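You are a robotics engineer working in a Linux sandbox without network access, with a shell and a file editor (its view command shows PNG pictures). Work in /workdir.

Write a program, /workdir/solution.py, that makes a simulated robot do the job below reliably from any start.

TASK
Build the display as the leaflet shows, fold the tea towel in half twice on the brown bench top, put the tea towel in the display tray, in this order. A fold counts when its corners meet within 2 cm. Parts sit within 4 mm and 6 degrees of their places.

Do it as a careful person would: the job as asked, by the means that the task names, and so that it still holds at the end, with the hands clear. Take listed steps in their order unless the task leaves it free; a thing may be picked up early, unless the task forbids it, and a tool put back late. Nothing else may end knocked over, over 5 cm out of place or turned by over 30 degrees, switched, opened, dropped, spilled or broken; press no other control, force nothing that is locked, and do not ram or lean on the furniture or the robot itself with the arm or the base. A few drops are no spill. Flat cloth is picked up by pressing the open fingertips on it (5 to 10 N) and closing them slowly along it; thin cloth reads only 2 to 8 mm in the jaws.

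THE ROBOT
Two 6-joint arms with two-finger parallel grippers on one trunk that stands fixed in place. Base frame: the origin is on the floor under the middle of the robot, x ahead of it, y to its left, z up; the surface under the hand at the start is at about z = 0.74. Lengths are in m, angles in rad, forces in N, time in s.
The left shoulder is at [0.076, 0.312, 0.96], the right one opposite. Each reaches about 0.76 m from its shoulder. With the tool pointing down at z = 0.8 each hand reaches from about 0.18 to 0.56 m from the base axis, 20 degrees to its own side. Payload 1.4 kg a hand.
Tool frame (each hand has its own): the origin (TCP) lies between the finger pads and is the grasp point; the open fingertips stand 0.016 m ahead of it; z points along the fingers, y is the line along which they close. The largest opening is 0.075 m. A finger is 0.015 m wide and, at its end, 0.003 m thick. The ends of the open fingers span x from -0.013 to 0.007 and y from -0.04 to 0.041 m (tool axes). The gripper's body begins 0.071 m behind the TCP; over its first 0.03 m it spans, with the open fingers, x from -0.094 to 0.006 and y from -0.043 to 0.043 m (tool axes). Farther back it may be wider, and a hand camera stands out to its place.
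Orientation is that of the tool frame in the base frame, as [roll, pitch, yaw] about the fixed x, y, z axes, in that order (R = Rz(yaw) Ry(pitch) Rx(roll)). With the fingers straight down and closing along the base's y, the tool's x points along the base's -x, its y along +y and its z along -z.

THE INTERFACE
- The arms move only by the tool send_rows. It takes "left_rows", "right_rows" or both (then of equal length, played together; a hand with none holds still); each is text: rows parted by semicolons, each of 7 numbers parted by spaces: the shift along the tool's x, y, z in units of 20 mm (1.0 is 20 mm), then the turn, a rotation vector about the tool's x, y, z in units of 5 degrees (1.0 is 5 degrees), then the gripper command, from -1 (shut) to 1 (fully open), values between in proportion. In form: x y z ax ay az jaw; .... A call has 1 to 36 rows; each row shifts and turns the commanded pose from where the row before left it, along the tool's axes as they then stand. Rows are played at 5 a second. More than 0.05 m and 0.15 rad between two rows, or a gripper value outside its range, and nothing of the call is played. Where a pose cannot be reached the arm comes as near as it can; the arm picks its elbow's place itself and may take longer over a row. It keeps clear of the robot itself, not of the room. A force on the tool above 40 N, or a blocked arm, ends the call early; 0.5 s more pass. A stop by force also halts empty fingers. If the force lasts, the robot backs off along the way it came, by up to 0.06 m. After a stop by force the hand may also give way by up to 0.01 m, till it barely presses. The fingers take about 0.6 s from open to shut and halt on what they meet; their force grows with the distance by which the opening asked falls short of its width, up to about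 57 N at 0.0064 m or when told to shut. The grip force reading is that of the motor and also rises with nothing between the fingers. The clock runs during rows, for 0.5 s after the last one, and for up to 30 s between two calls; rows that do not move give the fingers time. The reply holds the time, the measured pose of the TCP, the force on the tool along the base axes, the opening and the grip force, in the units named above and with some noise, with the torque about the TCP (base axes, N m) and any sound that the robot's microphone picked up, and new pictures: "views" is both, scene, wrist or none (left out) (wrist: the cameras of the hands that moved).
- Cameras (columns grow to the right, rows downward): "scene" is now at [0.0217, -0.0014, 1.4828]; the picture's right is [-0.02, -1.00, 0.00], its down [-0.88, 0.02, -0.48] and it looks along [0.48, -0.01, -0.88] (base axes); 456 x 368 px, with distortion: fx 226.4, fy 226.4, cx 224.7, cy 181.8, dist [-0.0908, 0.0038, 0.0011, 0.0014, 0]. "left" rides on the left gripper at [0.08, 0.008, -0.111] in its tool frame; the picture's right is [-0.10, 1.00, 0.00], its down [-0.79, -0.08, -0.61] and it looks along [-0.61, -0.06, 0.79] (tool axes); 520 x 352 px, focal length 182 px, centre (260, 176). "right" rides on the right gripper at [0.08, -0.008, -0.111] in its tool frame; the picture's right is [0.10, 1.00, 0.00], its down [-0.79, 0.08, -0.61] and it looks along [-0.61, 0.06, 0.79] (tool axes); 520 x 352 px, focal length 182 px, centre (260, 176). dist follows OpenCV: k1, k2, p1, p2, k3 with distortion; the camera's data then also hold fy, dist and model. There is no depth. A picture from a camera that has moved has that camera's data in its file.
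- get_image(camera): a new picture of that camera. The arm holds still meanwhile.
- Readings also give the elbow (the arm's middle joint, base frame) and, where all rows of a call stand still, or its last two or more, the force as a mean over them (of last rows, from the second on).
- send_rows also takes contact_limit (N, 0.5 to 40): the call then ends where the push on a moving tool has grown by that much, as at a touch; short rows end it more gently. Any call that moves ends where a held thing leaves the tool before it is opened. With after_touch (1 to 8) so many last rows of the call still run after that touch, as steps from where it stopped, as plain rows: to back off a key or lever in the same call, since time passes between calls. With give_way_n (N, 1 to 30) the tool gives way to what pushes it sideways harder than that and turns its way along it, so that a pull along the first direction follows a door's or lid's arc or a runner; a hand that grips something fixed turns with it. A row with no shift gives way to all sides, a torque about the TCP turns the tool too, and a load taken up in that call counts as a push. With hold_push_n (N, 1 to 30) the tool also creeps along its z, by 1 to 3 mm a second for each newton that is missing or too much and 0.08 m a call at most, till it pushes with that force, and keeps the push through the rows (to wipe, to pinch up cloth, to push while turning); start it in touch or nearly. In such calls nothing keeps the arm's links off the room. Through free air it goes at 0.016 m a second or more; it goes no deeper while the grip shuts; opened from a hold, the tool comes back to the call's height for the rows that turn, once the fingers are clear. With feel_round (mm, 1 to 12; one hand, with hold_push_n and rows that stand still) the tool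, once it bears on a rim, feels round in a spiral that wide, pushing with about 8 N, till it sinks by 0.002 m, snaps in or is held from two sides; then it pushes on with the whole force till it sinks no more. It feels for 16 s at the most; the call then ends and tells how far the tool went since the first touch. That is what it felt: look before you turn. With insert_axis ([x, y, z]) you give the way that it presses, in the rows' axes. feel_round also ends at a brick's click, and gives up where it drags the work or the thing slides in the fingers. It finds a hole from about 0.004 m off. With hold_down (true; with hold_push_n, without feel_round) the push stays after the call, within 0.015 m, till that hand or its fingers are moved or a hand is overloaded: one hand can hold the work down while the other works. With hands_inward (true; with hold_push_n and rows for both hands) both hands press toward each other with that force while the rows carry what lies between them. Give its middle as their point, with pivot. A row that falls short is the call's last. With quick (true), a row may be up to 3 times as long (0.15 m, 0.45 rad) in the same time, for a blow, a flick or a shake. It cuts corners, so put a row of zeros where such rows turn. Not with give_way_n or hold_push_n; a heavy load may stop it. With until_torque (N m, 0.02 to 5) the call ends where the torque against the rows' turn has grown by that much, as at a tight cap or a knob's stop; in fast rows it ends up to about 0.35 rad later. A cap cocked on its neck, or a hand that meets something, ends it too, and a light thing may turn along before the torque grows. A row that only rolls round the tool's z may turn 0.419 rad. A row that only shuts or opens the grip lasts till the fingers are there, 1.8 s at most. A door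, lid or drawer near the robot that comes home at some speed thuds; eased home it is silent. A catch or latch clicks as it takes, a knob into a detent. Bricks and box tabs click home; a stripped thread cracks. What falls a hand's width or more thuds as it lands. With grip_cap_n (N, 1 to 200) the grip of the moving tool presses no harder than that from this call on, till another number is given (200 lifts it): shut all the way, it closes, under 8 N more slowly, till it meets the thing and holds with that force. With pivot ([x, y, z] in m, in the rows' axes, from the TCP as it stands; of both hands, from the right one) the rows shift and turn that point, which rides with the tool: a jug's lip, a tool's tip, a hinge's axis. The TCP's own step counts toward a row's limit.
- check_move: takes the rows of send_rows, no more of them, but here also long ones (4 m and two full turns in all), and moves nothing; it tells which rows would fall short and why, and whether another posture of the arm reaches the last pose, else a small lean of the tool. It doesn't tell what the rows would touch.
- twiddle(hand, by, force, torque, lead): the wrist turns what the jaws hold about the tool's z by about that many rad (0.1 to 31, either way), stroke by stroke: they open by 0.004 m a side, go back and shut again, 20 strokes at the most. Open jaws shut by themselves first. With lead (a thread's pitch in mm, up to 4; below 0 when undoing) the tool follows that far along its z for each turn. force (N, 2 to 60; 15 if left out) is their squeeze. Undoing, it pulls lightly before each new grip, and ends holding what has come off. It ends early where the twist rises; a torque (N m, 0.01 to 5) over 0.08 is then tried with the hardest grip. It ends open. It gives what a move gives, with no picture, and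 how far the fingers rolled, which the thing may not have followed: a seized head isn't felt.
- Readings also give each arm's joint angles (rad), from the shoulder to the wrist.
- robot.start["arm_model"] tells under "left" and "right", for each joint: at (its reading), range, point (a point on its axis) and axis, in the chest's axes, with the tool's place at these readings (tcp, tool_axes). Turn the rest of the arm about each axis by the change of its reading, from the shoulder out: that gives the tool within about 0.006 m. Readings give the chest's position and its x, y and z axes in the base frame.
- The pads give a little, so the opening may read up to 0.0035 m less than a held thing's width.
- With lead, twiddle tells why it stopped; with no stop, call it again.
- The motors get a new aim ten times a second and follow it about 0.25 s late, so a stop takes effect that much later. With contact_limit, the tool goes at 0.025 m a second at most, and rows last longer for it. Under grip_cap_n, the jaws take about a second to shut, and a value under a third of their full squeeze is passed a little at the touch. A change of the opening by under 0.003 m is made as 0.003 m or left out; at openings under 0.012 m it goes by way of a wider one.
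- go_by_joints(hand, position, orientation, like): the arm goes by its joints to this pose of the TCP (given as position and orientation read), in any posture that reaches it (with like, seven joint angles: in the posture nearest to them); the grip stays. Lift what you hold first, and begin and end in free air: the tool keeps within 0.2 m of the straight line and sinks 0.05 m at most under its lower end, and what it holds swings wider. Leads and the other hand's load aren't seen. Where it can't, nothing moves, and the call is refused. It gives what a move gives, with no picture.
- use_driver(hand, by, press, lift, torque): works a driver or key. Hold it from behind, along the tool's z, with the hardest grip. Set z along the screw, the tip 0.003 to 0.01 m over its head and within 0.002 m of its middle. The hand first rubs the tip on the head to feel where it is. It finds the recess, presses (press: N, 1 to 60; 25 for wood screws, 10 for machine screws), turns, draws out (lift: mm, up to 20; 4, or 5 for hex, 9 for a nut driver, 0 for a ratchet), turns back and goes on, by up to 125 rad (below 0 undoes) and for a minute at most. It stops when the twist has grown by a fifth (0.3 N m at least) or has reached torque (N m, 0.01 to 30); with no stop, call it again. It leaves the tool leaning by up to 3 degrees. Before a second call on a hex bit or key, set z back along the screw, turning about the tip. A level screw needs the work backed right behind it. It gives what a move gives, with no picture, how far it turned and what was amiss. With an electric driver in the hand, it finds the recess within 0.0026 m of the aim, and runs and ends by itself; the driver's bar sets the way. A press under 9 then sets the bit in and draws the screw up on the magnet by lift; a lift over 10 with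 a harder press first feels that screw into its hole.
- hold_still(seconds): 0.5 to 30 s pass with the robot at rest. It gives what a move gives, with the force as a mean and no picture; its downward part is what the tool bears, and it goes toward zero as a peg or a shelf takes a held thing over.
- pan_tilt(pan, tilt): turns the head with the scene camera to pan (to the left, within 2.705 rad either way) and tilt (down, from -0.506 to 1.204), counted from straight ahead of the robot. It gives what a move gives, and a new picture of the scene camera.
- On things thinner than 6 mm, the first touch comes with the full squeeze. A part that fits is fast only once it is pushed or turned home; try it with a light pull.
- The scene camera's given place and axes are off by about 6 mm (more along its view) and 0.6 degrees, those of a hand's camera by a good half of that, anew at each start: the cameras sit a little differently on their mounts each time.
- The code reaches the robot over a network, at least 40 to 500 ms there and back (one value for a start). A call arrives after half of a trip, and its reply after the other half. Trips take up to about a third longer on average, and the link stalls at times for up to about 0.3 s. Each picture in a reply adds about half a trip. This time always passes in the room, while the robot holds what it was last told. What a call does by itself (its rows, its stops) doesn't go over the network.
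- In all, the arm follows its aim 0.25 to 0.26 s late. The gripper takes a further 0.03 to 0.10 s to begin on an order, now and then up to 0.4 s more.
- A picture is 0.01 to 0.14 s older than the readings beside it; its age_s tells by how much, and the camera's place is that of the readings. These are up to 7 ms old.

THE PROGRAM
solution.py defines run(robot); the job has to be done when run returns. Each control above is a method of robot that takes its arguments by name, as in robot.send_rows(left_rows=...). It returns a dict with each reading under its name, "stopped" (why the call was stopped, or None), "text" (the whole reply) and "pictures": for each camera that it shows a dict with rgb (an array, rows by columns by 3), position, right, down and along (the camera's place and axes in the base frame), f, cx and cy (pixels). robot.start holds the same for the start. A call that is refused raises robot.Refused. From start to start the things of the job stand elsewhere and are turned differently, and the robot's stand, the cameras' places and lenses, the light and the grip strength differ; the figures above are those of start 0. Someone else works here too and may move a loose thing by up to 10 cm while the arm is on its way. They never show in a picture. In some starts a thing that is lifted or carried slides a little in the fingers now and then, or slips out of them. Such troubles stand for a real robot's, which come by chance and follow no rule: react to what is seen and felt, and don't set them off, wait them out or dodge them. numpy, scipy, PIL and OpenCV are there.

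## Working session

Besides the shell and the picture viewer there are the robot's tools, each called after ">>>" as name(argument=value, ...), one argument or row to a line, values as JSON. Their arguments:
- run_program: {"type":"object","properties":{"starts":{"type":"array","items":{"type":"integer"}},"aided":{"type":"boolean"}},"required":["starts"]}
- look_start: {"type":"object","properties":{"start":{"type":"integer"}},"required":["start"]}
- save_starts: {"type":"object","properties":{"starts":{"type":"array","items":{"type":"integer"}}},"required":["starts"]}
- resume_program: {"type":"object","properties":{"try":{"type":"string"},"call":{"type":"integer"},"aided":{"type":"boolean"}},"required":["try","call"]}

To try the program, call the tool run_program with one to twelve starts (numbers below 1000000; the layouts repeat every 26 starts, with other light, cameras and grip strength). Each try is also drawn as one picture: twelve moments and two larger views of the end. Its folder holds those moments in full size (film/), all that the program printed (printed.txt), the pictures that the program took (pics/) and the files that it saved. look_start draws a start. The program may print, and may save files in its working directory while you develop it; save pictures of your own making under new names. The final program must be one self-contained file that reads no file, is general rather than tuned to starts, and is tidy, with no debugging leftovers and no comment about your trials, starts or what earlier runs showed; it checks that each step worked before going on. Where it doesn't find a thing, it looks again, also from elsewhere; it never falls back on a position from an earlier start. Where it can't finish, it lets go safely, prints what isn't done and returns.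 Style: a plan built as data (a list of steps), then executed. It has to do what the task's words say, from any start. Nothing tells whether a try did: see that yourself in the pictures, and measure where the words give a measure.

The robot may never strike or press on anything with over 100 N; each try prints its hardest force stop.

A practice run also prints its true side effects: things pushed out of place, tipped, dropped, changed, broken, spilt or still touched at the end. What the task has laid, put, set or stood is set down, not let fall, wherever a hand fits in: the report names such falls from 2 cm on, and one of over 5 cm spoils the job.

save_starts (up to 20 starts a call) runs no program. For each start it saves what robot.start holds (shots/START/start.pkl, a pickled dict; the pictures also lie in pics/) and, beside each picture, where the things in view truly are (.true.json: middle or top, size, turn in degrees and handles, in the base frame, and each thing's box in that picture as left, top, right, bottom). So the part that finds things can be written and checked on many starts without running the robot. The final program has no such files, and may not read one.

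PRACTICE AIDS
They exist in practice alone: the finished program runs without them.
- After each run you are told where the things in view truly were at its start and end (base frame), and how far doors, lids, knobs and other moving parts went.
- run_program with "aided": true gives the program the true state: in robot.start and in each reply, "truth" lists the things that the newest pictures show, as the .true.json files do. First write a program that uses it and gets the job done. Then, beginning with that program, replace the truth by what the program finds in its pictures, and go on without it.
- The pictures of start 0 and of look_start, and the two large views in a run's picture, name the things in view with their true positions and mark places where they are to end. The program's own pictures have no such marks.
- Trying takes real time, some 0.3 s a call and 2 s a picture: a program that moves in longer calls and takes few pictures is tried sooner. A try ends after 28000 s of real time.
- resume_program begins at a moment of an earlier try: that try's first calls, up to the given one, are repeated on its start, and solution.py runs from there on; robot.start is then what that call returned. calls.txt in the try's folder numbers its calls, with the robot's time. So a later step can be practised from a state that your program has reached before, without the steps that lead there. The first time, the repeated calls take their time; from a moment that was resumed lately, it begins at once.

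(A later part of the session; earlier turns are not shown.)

View /workdir/v/a.png

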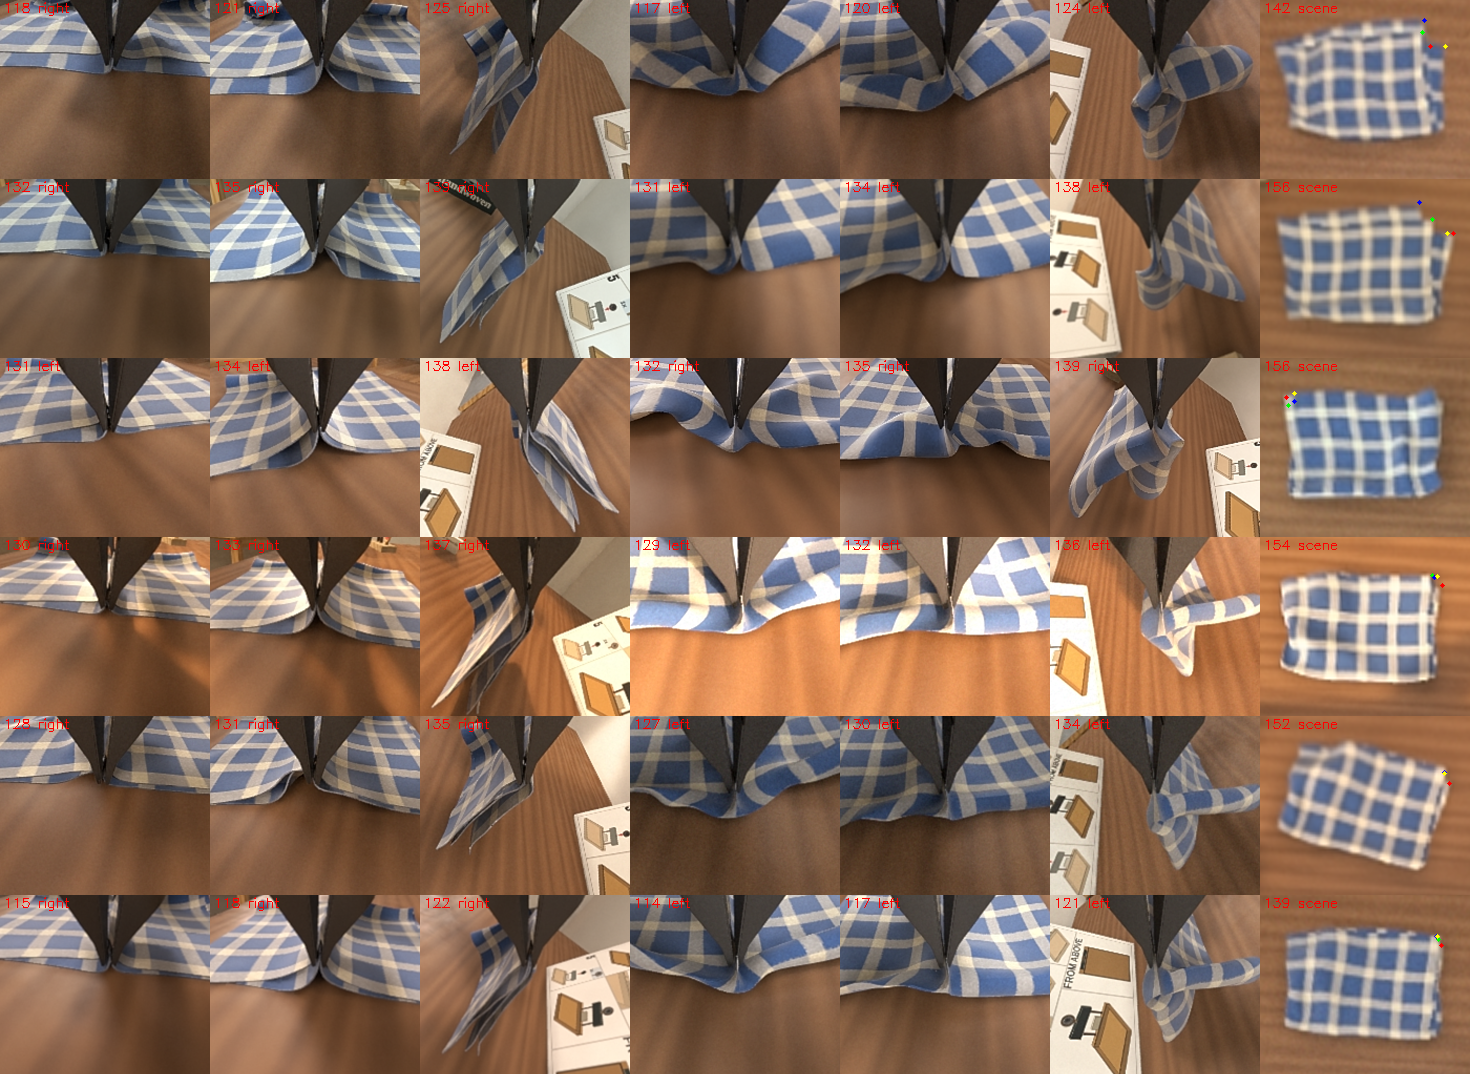

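```bash
cd /workdir && wc -l src/*.py exp/*.py && cat src/o_towel.py
```

```text
   137 src/a_kin.py
   109 src/c_solid.py
   110 src/d_view.py
   125 src/e_belief.py
    89 src/f_shapes.py
   113 src/g_match.py
   214 src/h_rig.py
   299 src/i_world.py
   141 src/j_moves.py
   111 src/k_survey.py
    57 src/l_grasps.py
   136 src/m_hands.py
   285 src/n_display.py
   292 src/o_towel.py
    34 src/z_main.py
   102 exp/cal.py
    17 exp/cal3.py
    50 exp/cloth1.py
    19 exp/dev.py
    48 exp/dev2.py
    12 exp/e1.py
    21 exp/e2.py
    35 exp/e3.py
    26 exp/e4.py
    28 exp/e5.py
    30 exp/e6.py
    16 exp/e7.py
    28 exp/e8.py
    91 exp/harness.py
    12 exp/ins.py
    16 exp/ins2.py
    21 exp/ins3.py
    13 exp/ins4.py
    15 exp/ins5.py
    26 exp/ins6.py
     9 exp/stiff.py
    66 exp/under.py
  2953 total


TIPS = np.array([0, 0, 0.017])
PAR = dict(opening=0.06, force=8.0, lean=0.6, sweep=0.05, inset=0.014, off=0.006, drag=5.0, pull=0.002, carry=0.06, loose=0.005, spine=0.02,
           force2=8.0, opening2=0.075, pace=0.005, clear=0.04, swing=0.6, spot=(0.11, 0.11), spot2=(0.11, 0.06), pull2=0.002, tilt=0.45,
           apart=0.065, roll=0.06, lean3=0.6, swing3=0.6, sweep3=0.02, release=0.035)
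TILTS = (0, -0.2, 0.15, -0.4, 0.3, 0.45, 0.58, 0.68, 0.75)


def touch_pose(along, heading, tilt):
    """A tool pose with the fingertips on the y axis of a frame on the bench."""
    return pose([0, along, 0.001 + 0.005 * abs(np.sin(tilt))], tool_axes(heading, tilt)) @ pose(-TIPS)


def footprint(T, size, height=0.01):
    return [(box(*size, 0, height), T)]


class Lay:
    """Lifting the towel along a line and laying it down behind that. The line's frame has its y along it and its x
    toward the robot; `ends` tells, for each way along y, how far out the fingertips go and at what tilt."""

    def __init__(self, towel, turn, goal, lean, opening, head, ends):
        self.turn, self.goal, self.opening, self.head, self.ends = turn, goal, opening, head, ends
        across, self.width = np.abs(turn[:2, :2] @ towel.size)
        self.depth = across if head else across / 2
        self.tail = self.depth - (head or opening / 2)
        self.crease = towel.T @ pose(R=turn) @ pose([across / 2 - head if head else 0, 0, 0])
        self.lean, self.swing, self.sweep = lean, *((PAR["swing3"], PAR["sweep3"]) if head else (PAR["swing"], PAR["sweep"]))
        self.clear = 0.05 if head else PAR["clear"]

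    @property
    def result(self):
        return Outline(self.goal @ pose([self.head - self.depth / 2, 0, 0], rz(-np.pi / 2)), (self.width, self.depth))

    @property
    def ground(self):
        """The part of the bench that the cloth passes over as it is laid."""
        return footprint(self.goal @ pose([-(self.depth + self.sweep - 0.02) / 2, 0, 0]), (self.depth + self.sweep, self.width), 0.15)

    def jaws_at(self, width):
        """The frame of the jaws as they shut; at the towel's side, the finger that stands on the cloth stays put."""
        return self.crease @ pose([width / 2, 0, 0.001], ry(PAR["roll"])) if self.head else self.crease

    def legs(self):
        tail, lean, start = self.tail, ry(self.swing), self.jaws_at(0.0)
        run = tail + self.sweep
        stops = [(start, 0.008), (shifted(start, UP * 0.03), 0.014), (self.crease @ pose(UP * (tail + self.clear), lean), 0.02),
                 (self.goal @ pose([-run, 0, tail + self.clear], lean), 0.012),
                 (self.goal @ pose([0.02 - run, 0, tail + 0.012], lean), 0.012),
                 (self.goal @ pose([0.055 - tail, 0, tail - 0.03], lean), 0.012),
                 (self.goal @ pose([-0.03, 0, 0.05], lean), 0.012),
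                 (self.goal @ pose([0, 0, 0.004 + 0.02 * self.lean], ry(self.lean)), 0)]
        return [line(A, B, stride, 0.08) for (A, stride), (B, _) in zip(stops, stops[1:])]

    def frames(self):
        return [self.jaws_at(self.opening)] + [S for leg in self.legs() for S in leg[::-5][::-1]]


class Fold(Lay):
    """Lifting the towel along its middle. Once it is doubled, its lower ply is caught by the margin that shows at
    the loose side."""

    def __init__(self, towel, goal, lean, doubled):
        turn = min((rz(0), rz(np.pi)), key=lambda turn: (towel.T[:3, :3] @ turn)[0, 0])
        self.loose = -round(turn[1, 1]) * doubled
        self.insets = {end: {0: PAR["inset"], 1: PAR["loose"], -1: PAR["spine"]}[end * self.loose] for end in (1, -1)}
        ends = {end: (towel.size[1] / 2 - inset - 0.004, PAR["tilt"] * (end == self.loose)) for end, inset in self.insets.items()}
        super().__init__(towel, turn, goal, lean, PAR["opening2" if doubled else "opening"], 0.0, ends)


class Folder(Builder):
    """Folds the towel by lifting it along its middle and laying it down to one side."""

    folds = 0

    def view_towel(self):
        for side in SIDE:
            self.park(side)
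        view = self.world.picture("scene")
        if not self.world.find_towel(view):
            raise Trouble("the towel is not to be seen")
        if not self.folds:
            self.world.read_stripes(view)

    def touches(self, frames, ends, headings, width):
        """How both hands best follow these frames: their poses there. `ends` gives, for each end of y, how far out
        the fingertips go and the best tilt."""
        way, choices = np.sign(frames[0][1, 1] + frames[-1][1, 1]), []
        tall = [s for thing in self.world.things if thing is not self.world.tray for s in thing.solids] + BEAM
        for side, s in SIDE.items():
            arm, rated, (out, best) = self.arm[side], [], ends[-s * way]
            for G, tilt in [(touch_pose(-s * way * out, s * way * heading, tilt), tilt) for heading in headings for tilt in TILTS]:
                poses = [shifted(frames[0] @ G, UP * 0.05), drawn_back(frames[-1] @ G, 0.05)] + [S @ G for S in frames]
                if all(arm.ease(T) > 0.08 * self.care for T in poses):
                    rated.append((min(0.3, *map(arm.ease, poses)) - (0.4 + 2 * best) * abs(tilt - best), G, poses))
            choices.append(rated)

        @cache
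        def clear(k, j):
            side, poses = list(SIDE)[k], choices[k][j][2]
            return all(self.fits(side, T, tall, 0.02, 0, width=width)
                       and self.fits(side, T, self.world.tray.solids + BENCH, 0.004, 0, width=width / 3) for T in poses)

        for (i, left), (j, right) in sorted(product(*map(enumerate, choices)), key=lambda pair: -pair[0][1][0] - pair[1][1][0]):
            arms = ([arm.solids(arm.solve(T), width) for arm, T in zip(self.arm.values(), pair)] for pair in zip(left[2], right[2]))
            if all(clearance(*pair) > 0.012 + 0.012 * self.care for pair in arms) and clear(0, i) and clear(1, j):
                return {"left": left[1], "right": right[1]}
        return None

    def best_of(self, options, what):
        """The first of the options, in order of cost, for which a way is found."""
        options = sorted(options, key=lambda option: option[0])
        for self.care in (1.0, 0.4):
            for _, plan, *arguments in options:
                found = plan(*arguments)
                if found:
                    return (*arguments, found)
        raise Trouble(f"no way to {what}")

    def others(self, *left_out):
        return [s for thing in self.world.things if thing not in left_out for s in thing.solids]

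    def plan_lay(self, lay):
        if lay.head or clearance(lay.ground, self.others()) > 0.02 * self.care:
            return self.touches(lay.frames(), lay.ends, [np.pi / 2], lay.opening)

    def hover(self, frame, touches, width):
        self.rig.set_jaws({side: width for side in touches})
        for side, G in touches.items():
            self.go(side, shifted(frame @ G, UP * 0.05))

    def edge_miss(self, view, fold, G, height=0.002):
        """How far along the crease the fingertips at G have to go to stand rightly inside the towel's edge."""
        end = np.sign(G[1, 3])
        frame, out = fold.crease @ pose(UP * height, rz(np.pi * (end < 0))), end * apply(G, FINGERTIP * (1, 0, 1))[1]
        x, y, _ = apply(inv(frame), self.world.cloth_edge(view, frame, 0.055, out + fold.insets[end])).T
        if len(x) < 10:
            return 0.0
        return end * (np.polyval(np.polyfit(x, y, 2), np.array([-0.5, 0.5]) * fold.opening).min() - fold.insets[end] - out)

    def aim_pinch(self, fold, touches):
        """Moves a crease onto the towel's middle line, along which a stripe has its edge, and the hands to its ends."""
        views = {side: self.world.picture(side) for side in SIDE}
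        marks, stripe = [], self.world.stripes[0] * fold.turn[0, 0] * STRIPE / 2
        for side, G in touches.items():
            y = apply(G, TIPS)[1] * 0.8
            seen = self.world.stripe(views[side], fold.crease @ pose([0, y, 0]))
            if seen is not None:
                marks.append(((seen - stripe + CHECK / 2) % CHECK - CHECK / 2, y))
        if len(marks) == 2:
            slope, shift = np.polyfit(*np.array(marks).T[::-1], 1)
            fold.crease = fold.crease @ pose([shift, 0, 0], rz(-slope))
        for side, G in touches.items():
            touches[side] = shifted(G, Y_AXIS * self.edge_miss(views[side], fold, G))

    def find_margin(self, fold, touches):
        """Presses the fingertips on the towel, and sets those at its loose side anew till they stand on the margin."""
        side = next(side for side, G in touches.items() if G[1, 3] * fold.loose > 0)
        for _ in range(3):
            self.bear_down({side: [fold.crease @ G] * 3 for side, G in touches.items()}, PAR["force2"])
            G = inv(fold.crease) @ self.arm[side].tool
            miss = self.edge_miss(self.world.picture(side), fold, G, apply(G, FINGERTIP * (1, 0, 1))[2] - 0.001)
            self.note(miss)
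            if abs(miss) < 0.0025:
                return
            self.rig.follow({side: [shifted(fold.crease @ touches[side], UP * z) for z in (0.004, 0.012)]}, free=False)
            touches[side] = shifted(touches[side], Y_AXIS * miss)
            self.come_down({side: fold.crease @ touches[side]})

    def come_down(self, poses):
        above = {side: shifted(T, UP * 0.015) for side, T in poses.items()}
        self.rig.follow({side: line(self.arm[side].tool, T, 0.012) for side, T in above.items()})
        self.rig.settle(above, 0.001, 3)
        self.rig.follow({side: [shifted(T, UP * z) for z in (0.01, 0.006, 0.003)] for side, T in poses.items()}, free=False)

    def bear_down(self, paths, force, **options):
        return self.rig.track({side: [self.arm[side].pressing(T, apply(T, TIPS), -UP * force * min(1, (k + 1) / 3))
                                      for k, T in enumerate(poses)] for side, poses in paths.items()}, free=False, **options)

    def lift_off(self, sides=SIDE):
        self.rig.follow({side: line(self.arm[side].tool, drawn_back(self.arm[side].tool, 0.05), 0.01) for side in sides}, free=False)

    def pinch(self, lay, touches):
        """Presses the open fingertips on the towel and shuts them slowly."""
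        arms = [self.arm[side] for side in touches]
        for _ in range(6):
            width = max(arm.width for arm in arms)
            shares = np.r_[[1] * 4, np.linspace(1, 0, 2 + int(width / PAR["pace"])), 0, 0]
            jaws = {arm.side: (arm.jaw + 1) * shares - 1 for arm in arms}
            if self.bear_down({side: [lay.jaws_at(width * share) @ G for share in shares] for side, G in touches.items()},
                              PAR["force2" if self.folds else "force"], jaws=jaws):
                break
            for arm in arms:
                arm.jaw, arm.aim_known = jaw_for(arm.width - 0.002), True
        self.note("shut")
        if min(arm.width for arm in arms) < 0.001:
            self.rig.set_jaws({side: lay.opening for side in touches}, 6)
            self.lift_off(touches)
            raise Trouble("the fingers have not caught the towel")

    def lay(self, lay, touches):
        self.hover(lay.jaws_at(lay.opening), touches, lay.opening)
        self.lay_now = lay
        if not lay.head:
            self.aim_pinch(lay, touches)
        self.come_down({side: lay.jaws_at(lay.opening) @ G for side, G in touches.items()})
        if self.folds == 1:
            self.find_margin(lay, touches)
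        self.note("down")
        self.pinch(lay, touches)
        grips = {side: shifted(G, Y_AXIS * PAR["pull2" if self.folds else "pull"] * np.sign(G[1, 3])) for side, G in touches.items()}
        for k, leg in enumerate(lay.legs()):
            self.rig.follow({side: [S @ G for S in leg] for side, G in grips.items()}, free=False)
            self.note(k)
        self.rig.set_jaws({side: PAR["release"] if lay.head else 0.024 for side in touches}, 4)
        self.note("open")
        self.lift_off(touches)
        self.world.towel, self.folds = lay.result, self.folds + 1
        self.world.stripes = self.world.stripes @ lay.turn[:2, :2] @ rz(-np.pi / 2)[:2, :2]

    def note(self, tag):
        pass

    def fold(self, y):
        """Doubles the towel across the side that points more nearly away from the robot, and lays it about y."""
        self.view_towel()
        towel, near = self.world.towel, max(0.27, self.world.front + 0.03)
        options = [(dx + 2 * abs(dy) + 0.1 * abs(yaw) - lean, self.plan_lay,
                    Fold(towel, pose([near + dx, y + dy, BENCH_Z], rz(np.pi + yaw)), lean, self.folds))
                   for dx, dy, yaw, lean in product((0, 0.03, 0.06, 0.1), (0, -0.04, 0.04, -0.08, 0.08), (0, -0.25, 0.25), (PAR["lean"], 0.3))]
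        self.lay(*self.best_of(options, "fold the towel"))

    def plan_turn(self, goal, spot):
        towel, across = self.world.towel, pose(R=rz(heading_of(spot) - np.pi / 2))
        outlines = [thing.corners for thing in self.world.things if thing.known and not thing.parent]
        path = slide_path(towel.T, goal, Outline(pose(), towel.size).corners, outlines, 0.015 * self.care)
        if all(T[0, 3] - abs(T[0, :2] @ spot) > self.world.front + 0.02 for T in path):
            touches = self.touches([T @ across for T in path[:1] + path[::-4][::-1]], dict.fromkeys((1, -1), (np.hypot(*spot), 0.0)),
                                   np.radians(np.arange(0, 360, 45)), 0.0)
            return touches and (path, {side: across @ G for side, G in touches.items()})

    def turn_towel(self):
        """Slides the towel round under the fingertips, so that both hands can reach the ends of its next crease.
        The end of the flat towel that bulges more goes to the near side, from where it comes to lie underneath."""
        self.view_towel()
        towel, front = self.world.towel, self.world.front
        options, (a, b) = [], PAR["spot2" if self.folds else "spot"]
        ways = (0, 180) if self.folds else (180 * (towel.bulge(0) > towel.bulge(2)),)
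        for way, yaw, x, y in product(ways, (-18, 0, 18), max(0.33, front + towel.size[0] / 2 - 0.08) + np.arange(6) * 0.025,
                                      (-0.08, -0.04, 0, 0.04, 0.08)):
            goal = pose([x, y, BENCH_Z], rz(np.radians(way + yaw)))
            overhang = max(0, front - Outline(goal, towel.size).corners[:, 0].min())
            half = blend(towel.T, goal, 0.5)
            spot = max(((a, b), (-a, b)), key=lambda spot: abs(half[1, :2] @ spot))
            options.append((2 * overhang + gap(towel.T, goal) @ np.array([0.5, 0.05]) + 2 * abs(y) + 4 * max(0, x - 0.43),
                            self.plan_turn, goal, spot))
        path, touches = self.best_of(options, "turn the towel")[-1]
        self.hover(towel.T, touches, 0.0)
        self.come_down({side: towel.T @ G for side, G in touches.items()})
        self.bear_down({side: [T @ G for T in path[:1] * 2 + path + path[-1:]] for side, G in touches.items()}, PAR["drag"])
        self.world.towel = Outline(path[-1], towel.size)
        self.lift_off()

    def stow_lay(self, goal):
        return Lay(self.world.towel, rz(np.pi / 2), goal, PAR["lean3"], PAR["carry"], PAR["carry"] - PAR["off"], dict.fromkeys((1, -1), (PAR["apart"], 0.0)))

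    def plan_stow(self, T):
        tray, towel = self.world.tray, self.world.towel
        before, tray.local = tray.local, T
        display = [s for thing in self.world.things if tray in (thing, thing.parent) for s in thing.solids]
        standing = [s for thing in (self.world.leaflet, self.world.block) for s in thing.solids]
        found = clearance(display, standing + footprint(towel.T, towel.size)) > 0.012 and self.plan_lay(self.stow_lay(towel, T))
        tray.local = before
        return found

    def fetch_tray(self):
        """Brings the tray beside the folded towel, with the display on its far side."""
        self.view_towel()
        edge, near = self.world.towel.corners[:, 1].min(), max(0.36, self.world.front + 0.15)
        options = [(abs(dx - 0.02) + 2 * abs(dy - 0.015) + 0.1 * abs(yaw), self.plan_stow,
                    pose([near + dx, edge - 0.135 - dy, BENCH_Z], rz(yaw - np.pi / 2)))
                   for dx, dy, yaw in product((0, 0.02, 0.04, 0.06), (0, 0.015, 0.04), (-0.3, -0.15, 0, 0.15, 0.3))]
        self.move_tray(self.best_of(options, "set the tray beside the towel")[0])

    def stow_towel(self):
        self.view_towel()
        self.locate(self.world.tray)
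        self.lay(*self.best_of([(0, self.plan_lay, self.stow_lay(self.world.towel, self.world.tray.T))], "lay the towel in the tray"))

    def waiting_place(self):
        return pose([max(0.36, self.world.front + 0.18), self.world.towel.corners[:, 1].min() - 0.27, BENCH_Z], rz(-np.pi / 2))
```

```bash
cd /workdir && cat src/z_main.py exp/cloth1.py exp/harness.py mk.py
```

```text
def make_plan(job):
    world = job.world
    tray, sign = world.tray, world.sign
    holes = [Socket(tray, (x, RAIL_Y, RAIL_Z), POST_DEPTH) for x in (HOLE_X, -HOLE_X)]
    return [
        ("calibrate the hand cameras", job.calibrate_cameras),
        ("find the things", job.survey),
        ("calibrate the left arm", job.calibrate_arm, "left"),
        ("calibrate the right arm", job.calibrate_arm, "right"),
        ("set the tray up for building", lambda: job.move_tray(job.building_place())),
        ("fit the label", job.fit, world.label, Socket(tray, (0, RAIL_Y, RAIL_Z), LABEL_DEPTH)),
        ("fit the first post", job.fit, world.posts[0], holes[0]),
        ("fit the second post", job.fit, world.posts[1], holes[1]),
        ("fit the sign", job.fit, sign, Socket(tray, (0, RAIL_Y, RAIL_Z - POST_DEPTH + 0.11), SIGN_DEPTH)),
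        ("fit the hoop", job.fit, world.hoop, Socket(sign, (0, 0, 0.05), HOOP_DEPTH)),
        ("slide the tray aside", lambda: job.move_tray(job.waiting_place())),
        ("turn the towel", job.turn_towel),
        ("fold the towel once", job.fold, 0.0),
        ("turn the doubled towel", job.turn_towel),
        ("fold the towel again", job.fold, 0.1),
        ("fetch the tray", job.fetch_tray),
        ("lay the towel in the tray", job.stow_towel),
    ]


Job = Folder


def carry_out(job, entry):
    name, action, *arguments = entry
    action(*arguments)
    return True
def towel_truth():
    t=[t for t in DEV['spy'].truth if t['name']=='tea towel']
    return (np.array(t[0]['own_corners']),t[0]) if t else (None,None)
def report(job,tag):
    for s in SIDE: job.park(s)
    v=job.world.picture('scene')
    C,t=towel_truth();o=job.world.towel
    d=lambda a,b:'(%d,%d)'%tuple((C[a]-C[b])[:2]*1000)
    worst=max(np.linalg.norm(C[a]-C[b]) for a,b in (((0,3),(1,2)) if tag in ('F1','R') else product(range(4),range(4))))
    print(' ',DEV['spy'].n,tag,'W%d'%(worst*1000),d(0,3),d(1,2),*([d(0,1),d(3,2)] if tag!='F1' else []),'top %d'%(t['top_z']*1000-740),t['lies_open'])
    return worst
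def note(job,tag):
    if isinstance(tag,float): return print(' m%.0f'%(tag*1000),end='')
    if tag in (2,): print('  ',*['%.1f'%(a.width*1000) for a in job.arm.values()],end='')
    if job.folds and tag in ('down','shut',0,2,5,6,'open'):
        for h in SIDE:
            job.world.picture(h);DEV['extra']=None;DEV['notes'].append((job.folds,tag,job.lay_now.crease,job.lay_now.goal))
        if tag in (2,5): job.world.picture('scene')
Job.note=note
def experiment(job):
    n=int(re.findall(r'start(\d+)',os.getcwd())[0]);V=CONFIG.get('par',[{}]);V=V[n//26%len(V)];PAR.update(V);print(V)
    try: towel_steps(job)
    finally: look_away(job)
def look_away(job):
    job.rig.robot.pan_tilt(pan=2.6,tilt=-0.5)
def one_hand(job,lay):
    rated=[]
    for side,h,tilt in product(SIDE,(np.pi/2,-np.pi/2),(0,0.15,-0.15)):
        G=touch_pose(0,h,tilt);rated.append((min(0.3,*[job.arm[side].ease(S@G) for S in lay.frames()])-abs(tilt),side,G))
    e,side,G=max(rated,key=lambda r:r[0])
    return e>-0.1 and {side:G}
def bench_stow(job,mode):
    job.view_towel();o=job.world.towel
    y=0.08 if o.middle[1]<0.04 else 0.0
    lays=[job.stow_lay(pose([x,y,BENCH_Z],rz(np.pi))) for x in (max(0.37,job.world.front+0.08)+np.arange(3)*0.02)]
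    job.lay(*job.best_of([(k,job.plan_lay if mode=='2' else lambda l:one_hand(job,l),l) for k,l in enumerate(lays)],'stow'))
def towel_steps(job):
    plan=make_plan(job)[:15]+[('',bench_stow,job,m) for m in PAR.get('stow','')]
    for k,(name,f,*a) in enumerate(plan):
        if 4<=k<=9 or k<DEV['step']: continue
        DEV['step']=k;dev_save()
        for more in range(3):
            try: f(*a);break
            except Trouble as e:
                print(' ',k,e)
                if 'caught' not in str(e): return
        else: return
        tag={12:'F1',14:'F2'}.get(k) or k>14 and 'S'+a[1]
        if tag and report(job,tag)>0.05: return
    DEV['step']=len(plan);dev_save()


# ---- development harness ----
import pickle,os,re,glob,traceback
np.set_printoptions(precision=3, suppress=True, linewidth=190)
NAME={'tray':'display tray','post block':'post block','sign':'dark green sign','label':'cream label block','hoop':'little woven hoop','first post':'sign post','second post':'sign post'}
class Spy:
    def __init__(s,robot,n): s.robot,s.n,s.start,s.Refused,s.pending,s.truth,s.t,s.log=robot,n,robot.start,robot.Refused,None,None,0,[]
    def flush(s):
        if s.pending:
            v,n,cam=s.pending;s.pending=None;w=DEV['job'].world
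            s.log.append(dict(n=n,cam=cam,rgb=v.rgb.astype(np.uint8),T=v.T,f=v.f,centre=v.centre,dist=v.dist,truth=s.truth,notes=DEV['notes'],towel=w.towel and w.towel.corners,
                things={t.name:t.T for t in w.things if t.known},tools={h:(a.tool,a.width) for h,a in w.arm.items()},extra=DEV.pop('extra',None)))
            DEV['notes']=[]
    def __getattr__(s,name):
        def call(**k):
            s.flush();r=getattr(s.robot,name)(**k);s.n+=1;s.t=r.get('time_s',s.t);s.truth=r.get('truth',s.truth)
            if r.get('stopped'): print(' [%d %s]'%(s.n,'left' if 'held' in str(r['stopped']) else str(r['stopped'])[:100]),end='')
            return r
        return call
DEV=dict(notes=[])
def dev_names():
    out={k:v for k,v in globals().items() if isinstance(v,(type,Shape))}
    out['spy']=DEV['spy'];return out
def dev_save():
    names={id(v):k for k,v in dev_names().items()}
    class P(pickle.Pickler):
        def persistent_id(s,o): return names.get(id(o))
    with open('state_%d.pkl'%DEV['spy'].n,'wb') as f: P(f).dump((DEV['job'],DEV['step']))
def dev_load(path):
    names=dev_names()
    class U(pickle.Unpickler):
        def persistent_load(s,k): return names[k]
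    return U(open(path,'rb')).load()
def dev_wrap(cls,name,before=None,after=None):
    f=getattr(cls,name)
    def g(*a,**k):
        if before: before(*a)
        r=f(*a,**k)
        if after: after(r,*a)
        return r
    setattr(cls,name,g)
def dev_err(thing):
    c=[t for t in DEV['spy'].truth or [] if t['name']==NAME.get(thing.name) and 'centre' in t]
    if not c: return ''
    t=min(c,key=lambda t:np.linalg.norm(thing.middle-t['centre']))
    return '%s yaw %.0f tilt %.0f/%s'%(((thing.middle-t['centre'])*1000).round().astype(int),(np.degrees(heading_of(thing.T[:3,0]))-t['yaw']+90)%180-90,np.degrees(np.arccos(min(1,thing.T[2,2]))),t.get('tilt'))
def _pic(v,w,*a): DEV['spy'].pending=(v,DEV['spy'].n,a[0] if isinstance(a[0],str) else 'scene')
dev_wrap(World,'picture',after=_pic);dev_wrap(World,'turn_head',after=_pic)
def _match(r,m,*a): DEV.setdefault('m',[]).append('q%.2f s%.2f n%d'%(m.quality,m.score,m.count))
dev_wrap(Match,'__init__',after=_match)
def _see(r,w,v,t):
    if r is not None: DEV['notes'].append('%s %s %s u%.0f %s'%(t.name,r,'|'.join(DEV.get('m',[])[-2:]),getattr(w.belief,'surprise',0),dev_err(t)))
    DEV['m']=[]
dev_wrap(World,'see',after=_see)
def _trace(r,w,*a): DEV['extra']=[w.towel.corners]+list(w.towel.seen)
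dev_wrap(World,'trace_towel',after=_trace)
def _reach(r,e,T):
    if not DEV.setdefault('at',[]) or np.abs(DEV['at'][-1]-r).max()>1e-6: DEV['at'].append(r)
dev_wrap(Entry,'reached',after=_reach)
def _slide(r,*a):
    if CONFIG.get('verbose',1) or not r: print('  ',DEV['spy'].n,r,' '.join('%.0f,%.0f,%.1f'%tuple(o) for o in DEV['at']))
    DEV['at']=[]
dev_wrap(Job,'slide_in',after=_slide)
def _learn(a):
    d=np.degrees(a.aim-a.q)
    if np.abs(d).max()>3.5: print(' [%d %s lead %s q %s %s]'%(DEV['spy'].n,a.side,d.round().astype(int),np.degrees(a.q).round().astype(int),re.sub(r'\s+',' ',DEV['job'].rig.text)[:150] if not DEV.get('said') else ''),end='');DEV['said']=1
dev_wrap(Arm,'learn',before=_learn)
def _act(name):
    def f(job,*a):
        if CONFIG.get('verbose',1): print(' %d %.0fs %s'%(DEV['spy'].n,DEV['spy'].t,name),*[x if isinstance(x,str) else x.name for x in a if isinstance(x,(str,Thing))])
        dev_save()
    return f
for _n in CONFIG.get('acts','pick set_down hand_over insert drag_tray').split(): dev_wrap(Job,_n,before=_act(_n))
def run(robot):
    res=CONFIG.get('resume');spy=DEV['spy']=Spy(robot,res[1] if res else 0);t0=time.time()
    if res: job,first=dev_load(glob.glob('/workdir/runs/%s*/state_%d.pkl'%res)[0])
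    else: job,first=Job(World(spy)),0
    DEV['job']=job;first=CONFIG.get('first',first)
    try:
        if 'experiment' in globals(): DEV['step']=first;return experiment(job)
        plan=make_plan(job)
        for k,step_ in list(enumerate(plan))[first:CONFIG.get('last',99)+1]:
            if k in CONFIG.get('skip',()): continue
            DEV['step']=k;dev_save()
            if CONFIG.get('verbose',1)>1: print('%d %.0fs == %d %s'%(spy.n,spy.t,k,step_[0]))
            if not carry_out(job,step_): break
            DEV['step']=k+1;dev_save()
    except Exception as e: print(spy.n,repr(e),'<',' < '.join('%s:%d'%(f.name,f.lineno) for f in traceback.extract_tb(e.__traceback__)[::-1][:6]))
    finally:
        spy.flush();pickle.dump(spy.log,open('log.pkl','wb'));print('calls',spy.n,'sim %.0fs real %.0fs'%(spy.t,time.time()-t0))
import sys,glob
src=''.join(open(f).read() for f in sorted(glob.glob('/workdir/src/*.py')))
if sys.argv[1:]==['final']: out=src
else:
    cfg=eval('dict(%s)'%' '.join(sys.argv[1:]))
    out=src+'\nCONFIG=%r\n'%cfg+open('/workdir/exp/harness.py').read()+(open('/workdir/exp/%s.py'%cfg['exp']).read() if 'exp' in cfg else '')
compile(out,'s','exec');open('/workdir/solution.py','w').write(out)
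```

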